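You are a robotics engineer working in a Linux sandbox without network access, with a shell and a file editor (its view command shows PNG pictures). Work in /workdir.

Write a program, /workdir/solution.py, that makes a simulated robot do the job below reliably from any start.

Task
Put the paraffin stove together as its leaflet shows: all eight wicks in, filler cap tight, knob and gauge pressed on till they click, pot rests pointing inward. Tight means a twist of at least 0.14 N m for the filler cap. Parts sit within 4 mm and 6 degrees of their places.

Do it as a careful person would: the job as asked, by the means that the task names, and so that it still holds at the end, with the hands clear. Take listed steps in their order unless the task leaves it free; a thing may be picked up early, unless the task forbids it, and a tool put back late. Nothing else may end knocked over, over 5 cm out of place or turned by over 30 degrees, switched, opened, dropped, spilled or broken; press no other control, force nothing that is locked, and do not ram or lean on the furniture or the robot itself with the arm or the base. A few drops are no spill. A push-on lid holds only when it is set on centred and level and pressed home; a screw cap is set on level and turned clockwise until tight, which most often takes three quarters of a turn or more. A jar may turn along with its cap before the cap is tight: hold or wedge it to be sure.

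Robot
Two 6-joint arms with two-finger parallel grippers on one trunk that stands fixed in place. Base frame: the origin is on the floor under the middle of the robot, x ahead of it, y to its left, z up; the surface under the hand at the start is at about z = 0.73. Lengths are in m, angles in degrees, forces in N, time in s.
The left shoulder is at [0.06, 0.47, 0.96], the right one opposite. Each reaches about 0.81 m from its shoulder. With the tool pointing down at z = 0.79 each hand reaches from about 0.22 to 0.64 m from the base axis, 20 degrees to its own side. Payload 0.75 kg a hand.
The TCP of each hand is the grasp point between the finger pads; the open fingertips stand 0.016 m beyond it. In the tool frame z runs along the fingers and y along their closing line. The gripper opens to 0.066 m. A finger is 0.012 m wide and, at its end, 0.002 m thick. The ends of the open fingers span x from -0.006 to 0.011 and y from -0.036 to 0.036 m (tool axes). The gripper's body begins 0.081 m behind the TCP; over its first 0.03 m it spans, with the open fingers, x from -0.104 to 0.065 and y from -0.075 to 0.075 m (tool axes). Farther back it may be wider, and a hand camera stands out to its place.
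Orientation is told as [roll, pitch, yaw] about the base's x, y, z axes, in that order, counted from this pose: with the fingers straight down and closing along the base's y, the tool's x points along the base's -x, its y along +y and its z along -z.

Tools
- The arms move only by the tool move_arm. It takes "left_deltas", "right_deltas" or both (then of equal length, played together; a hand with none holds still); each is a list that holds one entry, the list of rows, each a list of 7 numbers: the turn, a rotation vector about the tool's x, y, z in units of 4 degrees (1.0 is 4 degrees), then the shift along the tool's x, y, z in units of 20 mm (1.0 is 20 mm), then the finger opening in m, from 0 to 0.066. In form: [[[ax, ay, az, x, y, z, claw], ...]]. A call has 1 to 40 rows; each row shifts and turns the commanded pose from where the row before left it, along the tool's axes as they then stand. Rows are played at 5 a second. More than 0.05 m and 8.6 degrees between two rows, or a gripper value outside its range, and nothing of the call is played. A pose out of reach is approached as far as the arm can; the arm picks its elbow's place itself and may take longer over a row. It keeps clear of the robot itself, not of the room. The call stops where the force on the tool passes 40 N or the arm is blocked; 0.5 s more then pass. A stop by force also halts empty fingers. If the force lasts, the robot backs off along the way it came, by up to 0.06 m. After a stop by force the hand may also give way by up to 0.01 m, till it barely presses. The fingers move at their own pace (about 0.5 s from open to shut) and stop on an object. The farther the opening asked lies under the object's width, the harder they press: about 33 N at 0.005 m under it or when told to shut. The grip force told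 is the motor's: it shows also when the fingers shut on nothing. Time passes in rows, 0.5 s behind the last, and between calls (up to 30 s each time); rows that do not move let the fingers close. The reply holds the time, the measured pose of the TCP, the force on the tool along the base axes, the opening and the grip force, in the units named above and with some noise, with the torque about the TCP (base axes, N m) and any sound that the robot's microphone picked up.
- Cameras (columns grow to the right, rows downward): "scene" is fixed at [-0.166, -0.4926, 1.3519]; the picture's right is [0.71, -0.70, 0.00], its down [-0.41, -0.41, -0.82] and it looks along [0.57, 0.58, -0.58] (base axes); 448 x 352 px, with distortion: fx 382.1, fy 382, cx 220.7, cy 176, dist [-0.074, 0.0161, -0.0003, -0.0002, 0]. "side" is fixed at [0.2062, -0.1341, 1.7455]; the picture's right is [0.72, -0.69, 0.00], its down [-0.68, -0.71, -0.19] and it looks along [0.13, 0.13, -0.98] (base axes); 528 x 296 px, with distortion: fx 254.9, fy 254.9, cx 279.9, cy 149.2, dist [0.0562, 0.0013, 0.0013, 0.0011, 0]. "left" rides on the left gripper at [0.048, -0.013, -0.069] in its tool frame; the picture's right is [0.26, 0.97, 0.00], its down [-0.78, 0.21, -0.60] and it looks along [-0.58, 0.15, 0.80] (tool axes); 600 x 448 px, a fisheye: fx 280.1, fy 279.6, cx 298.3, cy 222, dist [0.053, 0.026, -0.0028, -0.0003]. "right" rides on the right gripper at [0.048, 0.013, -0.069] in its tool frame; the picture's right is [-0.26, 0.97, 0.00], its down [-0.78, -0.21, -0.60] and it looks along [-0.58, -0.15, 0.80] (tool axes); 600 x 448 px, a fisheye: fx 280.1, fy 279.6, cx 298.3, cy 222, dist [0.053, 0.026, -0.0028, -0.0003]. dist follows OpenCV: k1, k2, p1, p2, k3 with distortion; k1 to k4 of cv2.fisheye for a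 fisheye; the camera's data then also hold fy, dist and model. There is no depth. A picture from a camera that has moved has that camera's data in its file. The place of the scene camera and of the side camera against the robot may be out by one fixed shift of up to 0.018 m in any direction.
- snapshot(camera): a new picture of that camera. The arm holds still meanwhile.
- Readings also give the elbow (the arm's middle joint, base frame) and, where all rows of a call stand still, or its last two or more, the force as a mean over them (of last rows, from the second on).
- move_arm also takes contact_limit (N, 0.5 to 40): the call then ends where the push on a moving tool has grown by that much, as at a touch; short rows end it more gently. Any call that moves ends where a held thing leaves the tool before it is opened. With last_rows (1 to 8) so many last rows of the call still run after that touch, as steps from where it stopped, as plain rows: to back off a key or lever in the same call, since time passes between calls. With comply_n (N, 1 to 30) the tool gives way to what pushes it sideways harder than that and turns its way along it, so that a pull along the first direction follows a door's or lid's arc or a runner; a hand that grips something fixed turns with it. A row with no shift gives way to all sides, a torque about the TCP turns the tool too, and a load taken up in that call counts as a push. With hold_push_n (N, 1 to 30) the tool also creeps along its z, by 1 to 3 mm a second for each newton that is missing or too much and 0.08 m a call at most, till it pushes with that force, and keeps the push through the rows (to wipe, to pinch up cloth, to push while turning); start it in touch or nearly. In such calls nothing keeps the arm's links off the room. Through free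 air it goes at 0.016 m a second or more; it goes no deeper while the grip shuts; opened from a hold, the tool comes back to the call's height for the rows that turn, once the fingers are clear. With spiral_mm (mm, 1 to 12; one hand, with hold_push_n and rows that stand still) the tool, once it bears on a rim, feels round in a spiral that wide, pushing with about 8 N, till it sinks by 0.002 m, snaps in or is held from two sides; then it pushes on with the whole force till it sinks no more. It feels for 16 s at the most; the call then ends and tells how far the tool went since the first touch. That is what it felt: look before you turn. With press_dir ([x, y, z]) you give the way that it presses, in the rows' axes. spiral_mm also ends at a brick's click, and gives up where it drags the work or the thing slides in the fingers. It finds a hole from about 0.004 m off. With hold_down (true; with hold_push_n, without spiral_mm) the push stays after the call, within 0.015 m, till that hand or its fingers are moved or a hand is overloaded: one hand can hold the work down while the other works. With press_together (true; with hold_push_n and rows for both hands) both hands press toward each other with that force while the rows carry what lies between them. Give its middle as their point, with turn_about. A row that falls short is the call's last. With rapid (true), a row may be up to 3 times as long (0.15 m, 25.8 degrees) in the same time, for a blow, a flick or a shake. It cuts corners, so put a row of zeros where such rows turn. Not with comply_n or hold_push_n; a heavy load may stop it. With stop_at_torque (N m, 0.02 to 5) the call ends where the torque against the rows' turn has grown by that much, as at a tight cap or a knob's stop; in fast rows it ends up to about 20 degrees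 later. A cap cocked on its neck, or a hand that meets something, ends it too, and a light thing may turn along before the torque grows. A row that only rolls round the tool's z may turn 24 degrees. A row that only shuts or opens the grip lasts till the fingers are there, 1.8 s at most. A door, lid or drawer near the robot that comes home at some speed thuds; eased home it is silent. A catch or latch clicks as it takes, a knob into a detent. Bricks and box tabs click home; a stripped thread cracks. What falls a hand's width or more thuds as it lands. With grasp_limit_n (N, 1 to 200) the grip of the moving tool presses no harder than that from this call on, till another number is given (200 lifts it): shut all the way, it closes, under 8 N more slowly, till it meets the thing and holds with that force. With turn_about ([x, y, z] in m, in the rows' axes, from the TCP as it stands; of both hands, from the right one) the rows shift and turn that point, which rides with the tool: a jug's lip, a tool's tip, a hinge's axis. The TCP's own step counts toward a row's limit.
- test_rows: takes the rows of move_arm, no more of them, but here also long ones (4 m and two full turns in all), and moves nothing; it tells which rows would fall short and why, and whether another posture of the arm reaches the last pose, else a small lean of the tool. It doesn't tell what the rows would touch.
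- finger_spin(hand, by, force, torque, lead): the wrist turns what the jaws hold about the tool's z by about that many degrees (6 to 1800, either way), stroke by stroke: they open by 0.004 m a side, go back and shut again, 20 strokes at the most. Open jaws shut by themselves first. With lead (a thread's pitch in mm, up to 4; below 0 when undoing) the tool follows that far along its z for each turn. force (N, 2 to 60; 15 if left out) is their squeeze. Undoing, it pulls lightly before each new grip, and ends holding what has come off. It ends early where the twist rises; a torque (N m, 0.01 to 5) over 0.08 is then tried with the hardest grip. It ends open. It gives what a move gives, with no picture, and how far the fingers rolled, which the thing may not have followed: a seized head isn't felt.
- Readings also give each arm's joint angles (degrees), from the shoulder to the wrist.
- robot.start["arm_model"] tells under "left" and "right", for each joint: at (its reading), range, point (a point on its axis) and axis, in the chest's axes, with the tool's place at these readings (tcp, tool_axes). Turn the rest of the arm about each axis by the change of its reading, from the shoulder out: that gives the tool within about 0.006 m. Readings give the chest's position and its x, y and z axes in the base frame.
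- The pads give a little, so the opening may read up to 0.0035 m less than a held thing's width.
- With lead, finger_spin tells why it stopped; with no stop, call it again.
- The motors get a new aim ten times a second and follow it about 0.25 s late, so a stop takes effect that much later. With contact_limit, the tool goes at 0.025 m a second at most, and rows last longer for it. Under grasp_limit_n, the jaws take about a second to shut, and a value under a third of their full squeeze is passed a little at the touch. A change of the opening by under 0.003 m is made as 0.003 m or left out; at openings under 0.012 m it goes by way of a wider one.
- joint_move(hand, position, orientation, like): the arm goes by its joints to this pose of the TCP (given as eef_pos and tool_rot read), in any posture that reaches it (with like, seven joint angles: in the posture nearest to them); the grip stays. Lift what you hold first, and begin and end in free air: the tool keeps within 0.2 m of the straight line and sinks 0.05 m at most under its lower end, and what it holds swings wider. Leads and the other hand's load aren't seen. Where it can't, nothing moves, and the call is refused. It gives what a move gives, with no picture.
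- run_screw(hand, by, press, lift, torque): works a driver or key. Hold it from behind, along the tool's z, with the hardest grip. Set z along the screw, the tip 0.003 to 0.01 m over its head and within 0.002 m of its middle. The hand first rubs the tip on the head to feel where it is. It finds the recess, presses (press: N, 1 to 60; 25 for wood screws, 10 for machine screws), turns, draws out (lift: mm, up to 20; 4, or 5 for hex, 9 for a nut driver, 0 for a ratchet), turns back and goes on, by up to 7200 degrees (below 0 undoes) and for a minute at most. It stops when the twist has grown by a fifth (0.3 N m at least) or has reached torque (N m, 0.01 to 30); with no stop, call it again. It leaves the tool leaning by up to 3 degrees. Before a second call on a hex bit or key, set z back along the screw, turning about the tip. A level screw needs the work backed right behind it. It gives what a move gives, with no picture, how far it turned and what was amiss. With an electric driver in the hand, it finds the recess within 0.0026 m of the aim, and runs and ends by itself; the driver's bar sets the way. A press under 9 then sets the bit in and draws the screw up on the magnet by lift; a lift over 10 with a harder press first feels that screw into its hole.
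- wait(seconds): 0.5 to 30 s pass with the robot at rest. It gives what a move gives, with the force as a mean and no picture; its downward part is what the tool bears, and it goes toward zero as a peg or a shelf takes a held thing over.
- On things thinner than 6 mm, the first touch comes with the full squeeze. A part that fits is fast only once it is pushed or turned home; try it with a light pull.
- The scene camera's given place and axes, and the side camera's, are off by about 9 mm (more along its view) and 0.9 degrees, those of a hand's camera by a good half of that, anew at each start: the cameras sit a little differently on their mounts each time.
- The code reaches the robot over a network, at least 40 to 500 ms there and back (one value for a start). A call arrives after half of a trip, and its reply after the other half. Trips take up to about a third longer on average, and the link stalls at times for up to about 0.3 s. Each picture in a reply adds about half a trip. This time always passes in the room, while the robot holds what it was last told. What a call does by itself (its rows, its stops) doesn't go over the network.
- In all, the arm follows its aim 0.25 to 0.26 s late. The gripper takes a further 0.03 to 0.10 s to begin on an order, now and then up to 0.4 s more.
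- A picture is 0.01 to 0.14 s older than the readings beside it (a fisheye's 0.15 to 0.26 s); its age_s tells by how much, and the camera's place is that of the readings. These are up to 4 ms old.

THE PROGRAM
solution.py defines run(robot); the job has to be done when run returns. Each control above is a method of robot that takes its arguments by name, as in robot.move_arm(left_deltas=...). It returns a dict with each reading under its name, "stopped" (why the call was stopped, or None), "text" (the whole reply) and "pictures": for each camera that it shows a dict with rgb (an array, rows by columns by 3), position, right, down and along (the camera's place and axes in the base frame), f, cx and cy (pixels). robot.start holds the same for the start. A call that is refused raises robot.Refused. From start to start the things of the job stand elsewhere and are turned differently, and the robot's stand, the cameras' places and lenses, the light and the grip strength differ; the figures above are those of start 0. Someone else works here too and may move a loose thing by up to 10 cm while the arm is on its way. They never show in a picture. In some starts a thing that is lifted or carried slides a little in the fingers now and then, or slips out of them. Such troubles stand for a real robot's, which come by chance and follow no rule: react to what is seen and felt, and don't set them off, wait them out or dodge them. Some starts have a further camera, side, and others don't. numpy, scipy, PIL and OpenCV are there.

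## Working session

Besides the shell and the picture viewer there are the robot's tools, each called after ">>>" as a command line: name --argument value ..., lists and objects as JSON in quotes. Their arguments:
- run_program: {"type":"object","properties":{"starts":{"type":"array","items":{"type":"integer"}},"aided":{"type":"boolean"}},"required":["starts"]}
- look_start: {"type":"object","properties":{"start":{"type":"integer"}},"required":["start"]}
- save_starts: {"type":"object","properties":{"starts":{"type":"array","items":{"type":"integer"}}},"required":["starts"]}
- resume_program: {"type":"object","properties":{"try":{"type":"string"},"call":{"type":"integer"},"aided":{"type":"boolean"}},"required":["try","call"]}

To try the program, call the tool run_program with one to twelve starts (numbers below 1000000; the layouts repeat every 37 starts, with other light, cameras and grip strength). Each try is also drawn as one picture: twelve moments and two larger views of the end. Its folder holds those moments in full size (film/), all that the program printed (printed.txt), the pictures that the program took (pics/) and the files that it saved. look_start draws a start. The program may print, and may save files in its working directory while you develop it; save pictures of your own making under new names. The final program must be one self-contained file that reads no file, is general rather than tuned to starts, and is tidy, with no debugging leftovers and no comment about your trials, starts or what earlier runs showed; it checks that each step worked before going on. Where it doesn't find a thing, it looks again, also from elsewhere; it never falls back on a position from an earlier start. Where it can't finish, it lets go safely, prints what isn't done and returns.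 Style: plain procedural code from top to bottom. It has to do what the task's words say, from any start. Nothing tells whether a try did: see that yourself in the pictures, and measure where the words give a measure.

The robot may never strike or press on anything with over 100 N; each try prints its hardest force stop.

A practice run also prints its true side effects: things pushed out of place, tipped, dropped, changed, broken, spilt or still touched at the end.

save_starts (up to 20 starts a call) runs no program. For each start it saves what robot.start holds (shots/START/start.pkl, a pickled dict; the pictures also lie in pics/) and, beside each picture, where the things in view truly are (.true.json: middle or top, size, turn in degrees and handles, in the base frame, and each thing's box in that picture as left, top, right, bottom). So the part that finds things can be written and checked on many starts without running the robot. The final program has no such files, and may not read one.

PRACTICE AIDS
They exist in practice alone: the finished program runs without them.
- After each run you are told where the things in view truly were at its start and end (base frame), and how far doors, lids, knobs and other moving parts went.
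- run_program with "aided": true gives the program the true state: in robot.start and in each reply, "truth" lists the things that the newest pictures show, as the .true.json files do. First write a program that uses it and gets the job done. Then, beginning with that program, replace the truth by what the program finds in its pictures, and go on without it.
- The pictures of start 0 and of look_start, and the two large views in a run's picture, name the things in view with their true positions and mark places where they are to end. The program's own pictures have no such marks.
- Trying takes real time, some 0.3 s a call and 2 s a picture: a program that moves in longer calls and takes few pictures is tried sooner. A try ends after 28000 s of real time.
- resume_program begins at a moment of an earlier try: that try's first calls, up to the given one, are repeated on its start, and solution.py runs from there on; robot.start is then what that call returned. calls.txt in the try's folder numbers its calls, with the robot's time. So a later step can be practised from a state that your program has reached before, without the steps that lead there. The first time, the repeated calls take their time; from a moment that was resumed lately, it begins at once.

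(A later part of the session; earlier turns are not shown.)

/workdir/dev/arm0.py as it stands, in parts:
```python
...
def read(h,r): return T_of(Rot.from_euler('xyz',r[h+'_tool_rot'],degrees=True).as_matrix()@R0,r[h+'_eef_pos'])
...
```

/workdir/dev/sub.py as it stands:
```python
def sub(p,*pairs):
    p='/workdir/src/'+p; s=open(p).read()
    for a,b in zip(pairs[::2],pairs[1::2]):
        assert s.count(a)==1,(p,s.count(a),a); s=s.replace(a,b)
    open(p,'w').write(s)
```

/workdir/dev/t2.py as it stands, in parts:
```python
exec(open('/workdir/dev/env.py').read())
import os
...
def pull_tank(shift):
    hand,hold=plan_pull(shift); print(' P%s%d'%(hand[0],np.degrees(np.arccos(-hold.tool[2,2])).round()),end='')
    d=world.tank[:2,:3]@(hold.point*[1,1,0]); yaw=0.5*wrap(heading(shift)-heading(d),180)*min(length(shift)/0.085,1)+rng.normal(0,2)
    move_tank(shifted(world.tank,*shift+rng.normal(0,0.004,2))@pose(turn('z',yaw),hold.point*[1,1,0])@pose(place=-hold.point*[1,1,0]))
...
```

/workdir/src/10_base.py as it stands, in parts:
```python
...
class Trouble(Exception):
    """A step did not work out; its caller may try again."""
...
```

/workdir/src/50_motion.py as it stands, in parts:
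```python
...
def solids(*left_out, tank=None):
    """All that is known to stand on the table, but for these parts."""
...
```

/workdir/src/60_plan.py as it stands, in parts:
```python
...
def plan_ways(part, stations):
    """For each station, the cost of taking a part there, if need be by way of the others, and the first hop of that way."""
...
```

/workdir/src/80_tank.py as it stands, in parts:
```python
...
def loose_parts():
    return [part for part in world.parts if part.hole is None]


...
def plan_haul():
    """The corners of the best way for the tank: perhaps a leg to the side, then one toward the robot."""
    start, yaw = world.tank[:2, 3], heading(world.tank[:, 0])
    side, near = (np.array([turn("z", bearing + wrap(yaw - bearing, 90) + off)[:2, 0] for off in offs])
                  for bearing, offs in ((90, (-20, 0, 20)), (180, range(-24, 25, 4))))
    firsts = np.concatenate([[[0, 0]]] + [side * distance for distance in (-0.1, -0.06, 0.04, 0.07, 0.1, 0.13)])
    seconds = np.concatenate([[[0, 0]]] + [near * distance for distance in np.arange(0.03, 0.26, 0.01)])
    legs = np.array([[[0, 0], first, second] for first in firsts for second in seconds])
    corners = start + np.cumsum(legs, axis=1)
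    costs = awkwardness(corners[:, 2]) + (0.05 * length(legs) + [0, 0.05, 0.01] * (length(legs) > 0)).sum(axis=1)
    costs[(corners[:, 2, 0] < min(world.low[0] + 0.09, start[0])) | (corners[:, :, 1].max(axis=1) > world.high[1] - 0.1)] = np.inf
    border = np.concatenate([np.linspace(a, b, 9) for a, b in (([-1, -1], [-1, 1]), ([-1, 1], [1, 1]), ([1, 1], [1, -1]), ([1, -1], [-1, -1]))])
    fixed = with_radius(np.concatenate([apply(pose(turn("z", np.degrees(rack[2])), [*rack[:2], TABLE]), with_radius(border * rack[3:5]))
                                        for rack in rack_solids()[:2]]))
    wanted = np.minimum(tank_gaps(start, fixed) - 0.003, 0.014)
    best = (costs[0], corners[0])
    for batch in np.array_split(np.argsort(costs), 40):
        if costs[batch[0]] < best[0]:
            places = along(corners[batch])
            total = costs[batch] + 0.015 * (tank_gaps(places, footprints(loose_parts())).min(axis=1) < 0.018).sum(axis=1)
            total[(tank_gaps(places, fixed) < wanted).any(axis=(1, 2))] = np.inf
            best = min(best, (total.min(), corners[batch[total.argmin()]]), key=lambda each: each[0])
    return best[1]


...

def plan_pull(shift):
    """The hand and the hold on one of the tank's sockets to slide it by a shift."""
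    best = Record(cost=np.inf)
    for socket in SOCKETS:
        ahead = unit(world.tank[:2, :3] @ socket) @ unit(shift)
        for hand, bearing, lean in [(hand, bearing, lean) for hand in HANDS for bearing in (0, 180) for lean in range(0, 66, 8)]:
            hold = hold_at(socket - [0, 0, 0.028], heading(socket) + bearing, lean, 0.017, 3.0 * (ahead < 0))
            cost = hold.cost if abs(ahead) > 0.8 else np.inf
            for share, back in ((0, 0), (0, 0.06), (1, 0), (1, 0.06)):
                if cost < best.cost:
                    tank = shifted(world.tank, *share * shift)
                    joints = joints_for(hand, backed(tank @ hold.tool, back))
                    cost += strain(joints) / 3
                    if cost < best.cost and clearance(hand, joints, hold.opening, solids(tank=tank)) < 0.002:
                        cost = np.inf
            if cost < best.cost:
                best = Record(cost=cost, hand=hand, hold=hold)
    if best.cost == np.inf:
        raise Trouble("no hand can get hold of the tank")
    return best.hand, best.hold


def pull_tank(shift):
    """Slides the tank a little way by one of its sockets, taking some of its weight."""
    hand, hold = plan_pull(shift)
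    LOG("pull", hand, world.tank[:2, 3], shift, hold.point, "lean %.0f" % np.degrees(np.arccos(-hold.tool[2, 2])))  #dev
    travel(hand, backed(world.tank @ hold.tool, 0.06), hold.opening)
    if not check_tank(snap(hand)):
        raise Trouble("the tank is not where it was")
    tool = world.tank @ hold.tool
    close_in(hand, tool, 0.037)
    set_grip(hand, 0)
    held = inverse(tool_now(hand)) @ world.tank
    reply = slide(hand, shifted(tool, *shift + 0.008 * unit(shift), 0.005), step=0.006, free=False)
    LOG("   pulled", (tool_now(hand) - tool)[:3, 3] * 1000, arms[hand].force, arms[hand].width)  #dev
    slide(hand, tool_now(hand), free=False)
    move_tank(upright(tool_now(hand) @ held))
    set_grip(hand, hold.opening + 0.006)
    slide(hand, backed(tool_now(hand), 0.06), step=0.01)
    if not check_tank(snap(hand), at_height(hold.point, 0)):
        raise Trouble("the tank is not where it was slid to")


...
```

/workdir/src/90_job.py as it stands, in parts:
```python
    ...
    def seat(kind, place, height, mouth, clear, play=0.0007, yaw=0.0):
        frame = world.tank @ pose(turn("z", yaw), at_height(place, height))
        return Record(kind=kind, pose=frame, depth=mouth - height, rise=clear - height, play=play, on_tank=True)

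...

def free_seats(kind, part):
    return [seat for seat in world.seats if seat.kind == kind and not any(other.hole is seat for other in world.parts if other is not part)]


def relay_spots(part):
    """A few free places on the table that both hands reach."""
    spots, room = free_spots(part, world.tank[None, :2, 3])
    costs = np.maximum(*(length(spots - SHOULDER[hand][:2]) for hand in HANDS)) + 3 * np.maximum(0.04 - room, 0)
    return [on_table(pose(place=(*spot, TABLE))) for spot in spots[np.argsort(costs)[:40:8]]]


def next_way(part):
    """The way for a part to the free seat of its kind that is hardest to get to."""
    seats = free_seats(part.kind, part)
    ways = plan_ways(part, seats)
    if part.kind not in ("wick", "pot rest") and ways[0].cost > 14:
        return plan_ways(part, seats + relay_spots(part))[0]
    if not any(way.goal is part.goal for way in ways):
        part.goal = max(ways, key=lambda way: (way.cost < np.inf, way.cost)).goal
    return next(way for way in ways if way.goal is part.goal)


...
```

View /workdir/v/m.png

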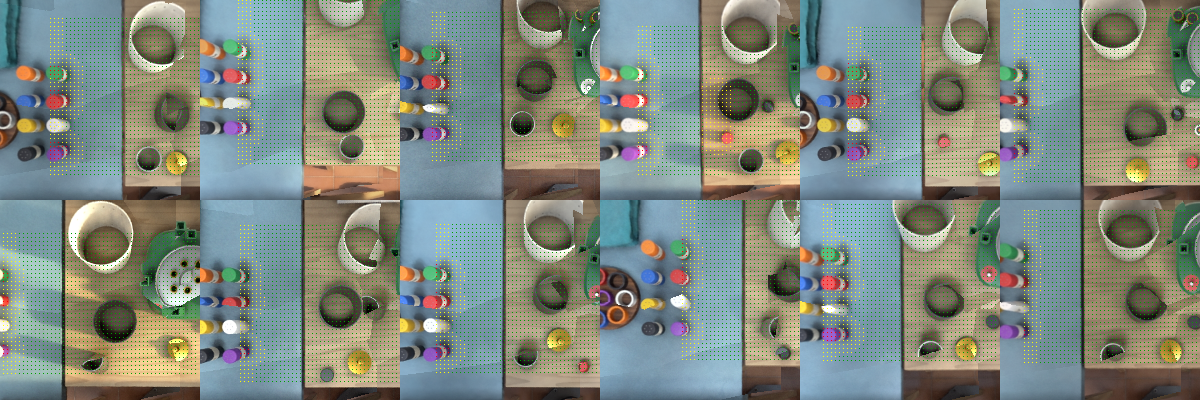

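```bash
cd /workdir; cat > /tmp/e1.py <<'EOF'
import sys; sys.path.insert(0,'/workdir/dev')
from sub import sub
sub('90_job.py','''def free_seats(kind, part):
    return [seat for seat in world.seats if seat.kind == kind and not any(other.hole is seat for other in world.parts if other is not part)]
''','''def free_for(part, holes):
    return [hole for hole in holes if hole.kind == part.kind and not any(other.hole is hole for other in world.parts if other is not part)]
''','''    seats = free_seats(part.kind, part)
    ways = plan_ways(part, seats)
    if part.kind not in ("wick", "pot rest") and ways[0].cost > 14:
        return plan_ways(part, seats + relay_spots(part))[0]
''','''    seats = free_for(part, world.seats)
    ways = plan_ways(part, seats)
    if max(way.cost for way in ways) > 11:
        relays = free_for(part, world.holes) if part.kind in RACKS else relay_spots(part)
        ways = plan_ways(part, seats + relays)[:len(seats)]
''')
sub('80_tank.py','''    firsts = np.concatenate([[[0, 0]]] + [side * distance for distance in (-0.1, -0.06, 0.04, 0.07, 0.1, 0.13)])
''','''    side = [way for way in np.concatenate([side, -side]) if plan_pull(0.04 * way, *loose_parts()).cost < np.inf]
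    firsts = [[0, 0]] + [way * distance for way in side for distance in (0.04, 0.07, 0.1, 0.13)]
''','''def plan_pull(shift):
    """The hand and the hold on one of the tank's sockets to slide it by a shift."""''','''def plan_pull(shift, *left_out):
    """The hand and the hold on one of the tank's sockets to slide it by a shift, as if these parts were not there."""''',
'solids(tank=tank)) < 0.002','solids(*left_out, tank=tank)) < 0.002',
'''    if best.cost == np.inf:
        raise Trouble("no hand can get hold of the tank")
    return best.hand, best.hold
''','''    return best
''','''    hand, hold = plan_pull(shift)
''','''    plan = plan_pull(shift)
    if plan.cost == np.inf:
        raise Trouble("no hand can get hold of the tank")
    hand, hold = plan.hand, plan.hold
''')
s=open('/workdir/dev/t2.py').read().replace("hand,hold=plan_pull(shift);","plan=plan_pull(shift)\n    if plan.cost==np.inf: raise Trouble('no hold on tank')\n    hand,hold=plan.hand,plan.hold;"); open('/workdir/dev/t2.py','w').write(s)
EOF
python3 /tmp/e1.py; export OMP_NUM_THREADS=1; python3 dev/t2.py 0 3 8  > /tmp/o1 & python3 dev/t2.py 9 10 1 > /tmp/o2; wait; cat /tmp/o1 /tmp/o2 | sed -E 's/( wi:[lr][0-9]+\/[0-9]+){8}/ 8wi/'; python3 dev/lay.py | cut -c1-130 | sed -n '13,37p'
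```

```text
0 [ 0.55 -0.05] ou:l4/0 ca:l5/0 kn:l4/0 Pr8 Pr0 Pl0 ca:l5/0 ga:r4/0 kn:l4/0 8wi in:l4/10 ou:l5/10 he:l4/0 fl:l5/10 po:r6/29 po:r5/19 po:r6/10 po:r13/68 -> [ 0.35 -0.02] (7s)
3 [0.53 0.02] fl:l5/0 ca:l4/0 ga:l4/0 Pl8 Pl0 Pl0 ca:l4/0 ga:l4/0 kn:l7/10 8wi in:l4/0 ou:l4/0 he:l4/0 fl:l5/0 po:r10/10> po:l6/10 po:r9/10> po:l5/19 po:r10/10> po:l5/10 po:r13/68 -> [0.36 0.07] (7s)
8 [0.53 0.03] ca:l4/0 ga:l5/10 Pl8 kn:l4/0 Pl0 ca:l4/0 ga:l6/19 kn:l4/0 8wi in:l4/0 ou:l4/0 he:l4/0 fl:l5/0 po:r10/10> po:l5/29 po:r11/40> po:l4/0 po:r7/40 po:r12/68 -> [0.41 0.05] (7s)
9 [ 0.59 -0.1 ] ca:r6/29 !!! no hand can take the gauge to its place -> [ 0.59 -0.1 ] (4s)
10 [0.58 0.05] ca:l4/0 kn:r5/10 ga:l4/10 Pl8 Pl0 Pl0 ca:l5/10 ga:l6/19 kn:r6/19 8wi in:l4/10 ou:l4/0 he:l4/0 fl:l5/10 po:r9/52 po:r9/19> po:l4/0 po:r8/40 po:r10/52 -> [0.39 0.02] (7s)
1 [0.6  0.03] fl:l4/0 ca:r4/0 kn:l4/0 Pr32 Pr16 Pl0 ca:r4/0 ga:r5/10 kn:l4/0 8wi in:l4/10 ou:l4/0 he:l6/19 fl:l5/10 po:r9/52 po:r9/19> po:l4/0 po:r7/40 po:r9/52 -> [0.38 0.02] (7s)
12 tank [0.511 0.116]  178 rest4 [ 0.61 -0.11] bar  81 dR 0.57..0.66 dL 0.80 S60 0.58 F60 0.54 | wick dR 0.54 dL 0.70 | shield 0.5
13 tank [0.507 0.043]  180 rest4 [ 0.61 -0.19] bar  81 dR 0.52..0.61 dL 0.86 S60 0.55 F60 0.48 | wick dR 0.44 dL 0.77 | shield 0.5
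14 tank [0.533 0.116] -100 rest4 [ 0.58 -0.12] bar  84 dR 0.53..0.62 dL 0.79 S60 0.55 F60 0.50 | wick dR 0.54 dL 0.67 | shield 0.5
15 tank [0.605 0.085]  -90 rest4 [ 0.66 -0.11] bar  96 dR 0.59..0.70 dL 0.83 S60 0.66 F60 0.55 | wick dR 0.55 dL 0.79 | shield 0.6
16 tank [0.537 0.   ]  -83 rest4 [ 0.6  -0.22] bar 100 dR 0.47..0.59 dL 0.88 S60 0.57 F60 0.43 | wick dR 0.46 dL 0.72 | shield 0.5
17 tank [0.464 0.076]   87 rest4 [ 0.63 -0.12] bar 105 dR 0.55..0.67 dL 0.82 S60 0.65 F60 0.51 | wick dR 0.52 dL 0.77 | shield 0.5
18 tank [0.588 0.062]   93 rest4 [ 0.7  -0.17] bar  99 dR 0.59..0.71 dL 0.90 S60 0.69 F60 0.55 | wick dR 0.56 dL 0.73 | shield 0.6
19 tank [0.56  0.213]   80 rest4 [ 0.58 -0.02] bar 104 dR 0.58..0.68 dL 0.71 S60 0.64 F60 0.54 | wick dR 0.59 dL 0.60 | shield 0.5
20 tank [0.541 0.054]   89 rest4 [ 0.63 -0.2 ] bar  83 dR 0.53..0.63 dL 0.88 S60 0.57 F60 0.49 | wick dR 0.51 dL 0.76 | shield 0.5
21 tank [0.51  0.071]  -92 rest4 [ 0.56 -0.17] bar  93 dR 0.47..0.58 dL 0.81 S60 0.53 F60 0.44 | wick dR 0.51 dL 0.72 | shield 0.5
22 tank [0.567 0.157]    0 rest4 [ 0.63 -0.12] bar  76 dR 0.58..0.67 dL 0.82 S60 0.58 F60 0.56 | wick dR 0.55 dL 0.73 | shield 0.5
23 tank [0.561 0.004]  175 rest4 [ 0.58 -0.2 ] bar 108 dR 0.46..0.58 dL 0.85 S60 0.58 F60 0.41 | wick dR 0.50 dL 0.74 | shield 0.5
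24 tank [0.513 0.019]  -88 rest4 [ 0.62 -0.2 ] bar  92 dR 0.51..0.62 dL 0.87 S60 0.58 F60 0.47 | wick dR 0.50 dL 0.80 | shield 0.5
25 tank [0.544 0.005]  -93 rest4 [ 0.66 -0.24] bar  90 dR 0.53..0.65 dL 0.93 S60 0.61 F60 0.49 | wick dR 0.42 dL 0.75 | shield 0.5
26 tank [0.556 0.037]  -92 rest4 [ 0.69 -0.19] bar  77 dR 0.59..0.69 dL 0.91 S60 0.62 F60 0.56 | wick dR 0.54 dL 0.69 | shield 0.6
27 tank [0.583 0.04 ]   73 rest4 [ 0.61 -0.24] bar  68 dR 0.52..0.60 dL 0.90 S60 0.51 F60 0.49 | wick dR 0.49 dL 0.77 | shield 0.6
28 tank [ 0.466 -0.071]  -90 rest4 [ 0.61 -0.3 ] bar  98 dR 0.45..0.58 dL 0.95 S60 0.57 F60 0.41 | wick dR 0.36 dL 0.87 | shield 0
29 tank [0.543 0.155]  -97 rest4 [ 0.62 -0.11] bar  97 dR 0.56..0.67 dL 0.81 S60 0.62 F60 0.52 | wick dR 0.53 dL 0.71 | shield 0.5
30 tank [0.578 0.058]  -78 rest4 [ 0.66 -0.17] bar  86 dR 0.56..0.67 dL 0.88 S60 0.61 F60 0.53 | wick dR 0.52 dL 0.74 | shield 0.6
31 tank [0.536 0.097]  -91 rest4 [ 0.64 -0.13] bar  92 dR 0.56..0.67 dL 0.84 S60 0.62 F60 0.53 | wick dR 0.54 dL 0.78 | shield 0.5
32 tank [0.565 0.006]   -6 rest4 [ 0.56 -0.23] bar  77 dR 0.46..0.55 dL 0.86 S60 0.48 F60 0.43 | wick dR 0.46 dL 0.77 | shield 0.5
33 tank [0.618 0.186]   96 rest4 [ 0.63 -0.09] bar  89 dR 0.59..0.69 dL 0.80 S60 0.62 F60 0.56 | wick dR 0.61 dL 0.68 | shield 0.5
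34 tank [0.548 0.115]  -72 rest4 [ 0.6  -0.14] bar  84 dR 0.54..0.63 dL 0.82 S60 0.56 F60 0.50 | wick dR 0.55 dL 0.67 | shield 0.6
35 tank [ 0.531 -0.021] -104 rest4 [ 0.58 -0.24] bar 104 dR 0.45..0.57 dL 0.88 S60 0.56 F60 0.40 | wick dR 0.39 dL 0.79 | shield 0
36 tank [0.517 0.1  ]  -77 rest4 [ 0.62 -0.12] bar 108 dR 0.54..0.66 dL 0.81 S60 0.64 F60 0.49 | wick dR 0.50 dL 0.75 | shield 0.5
```

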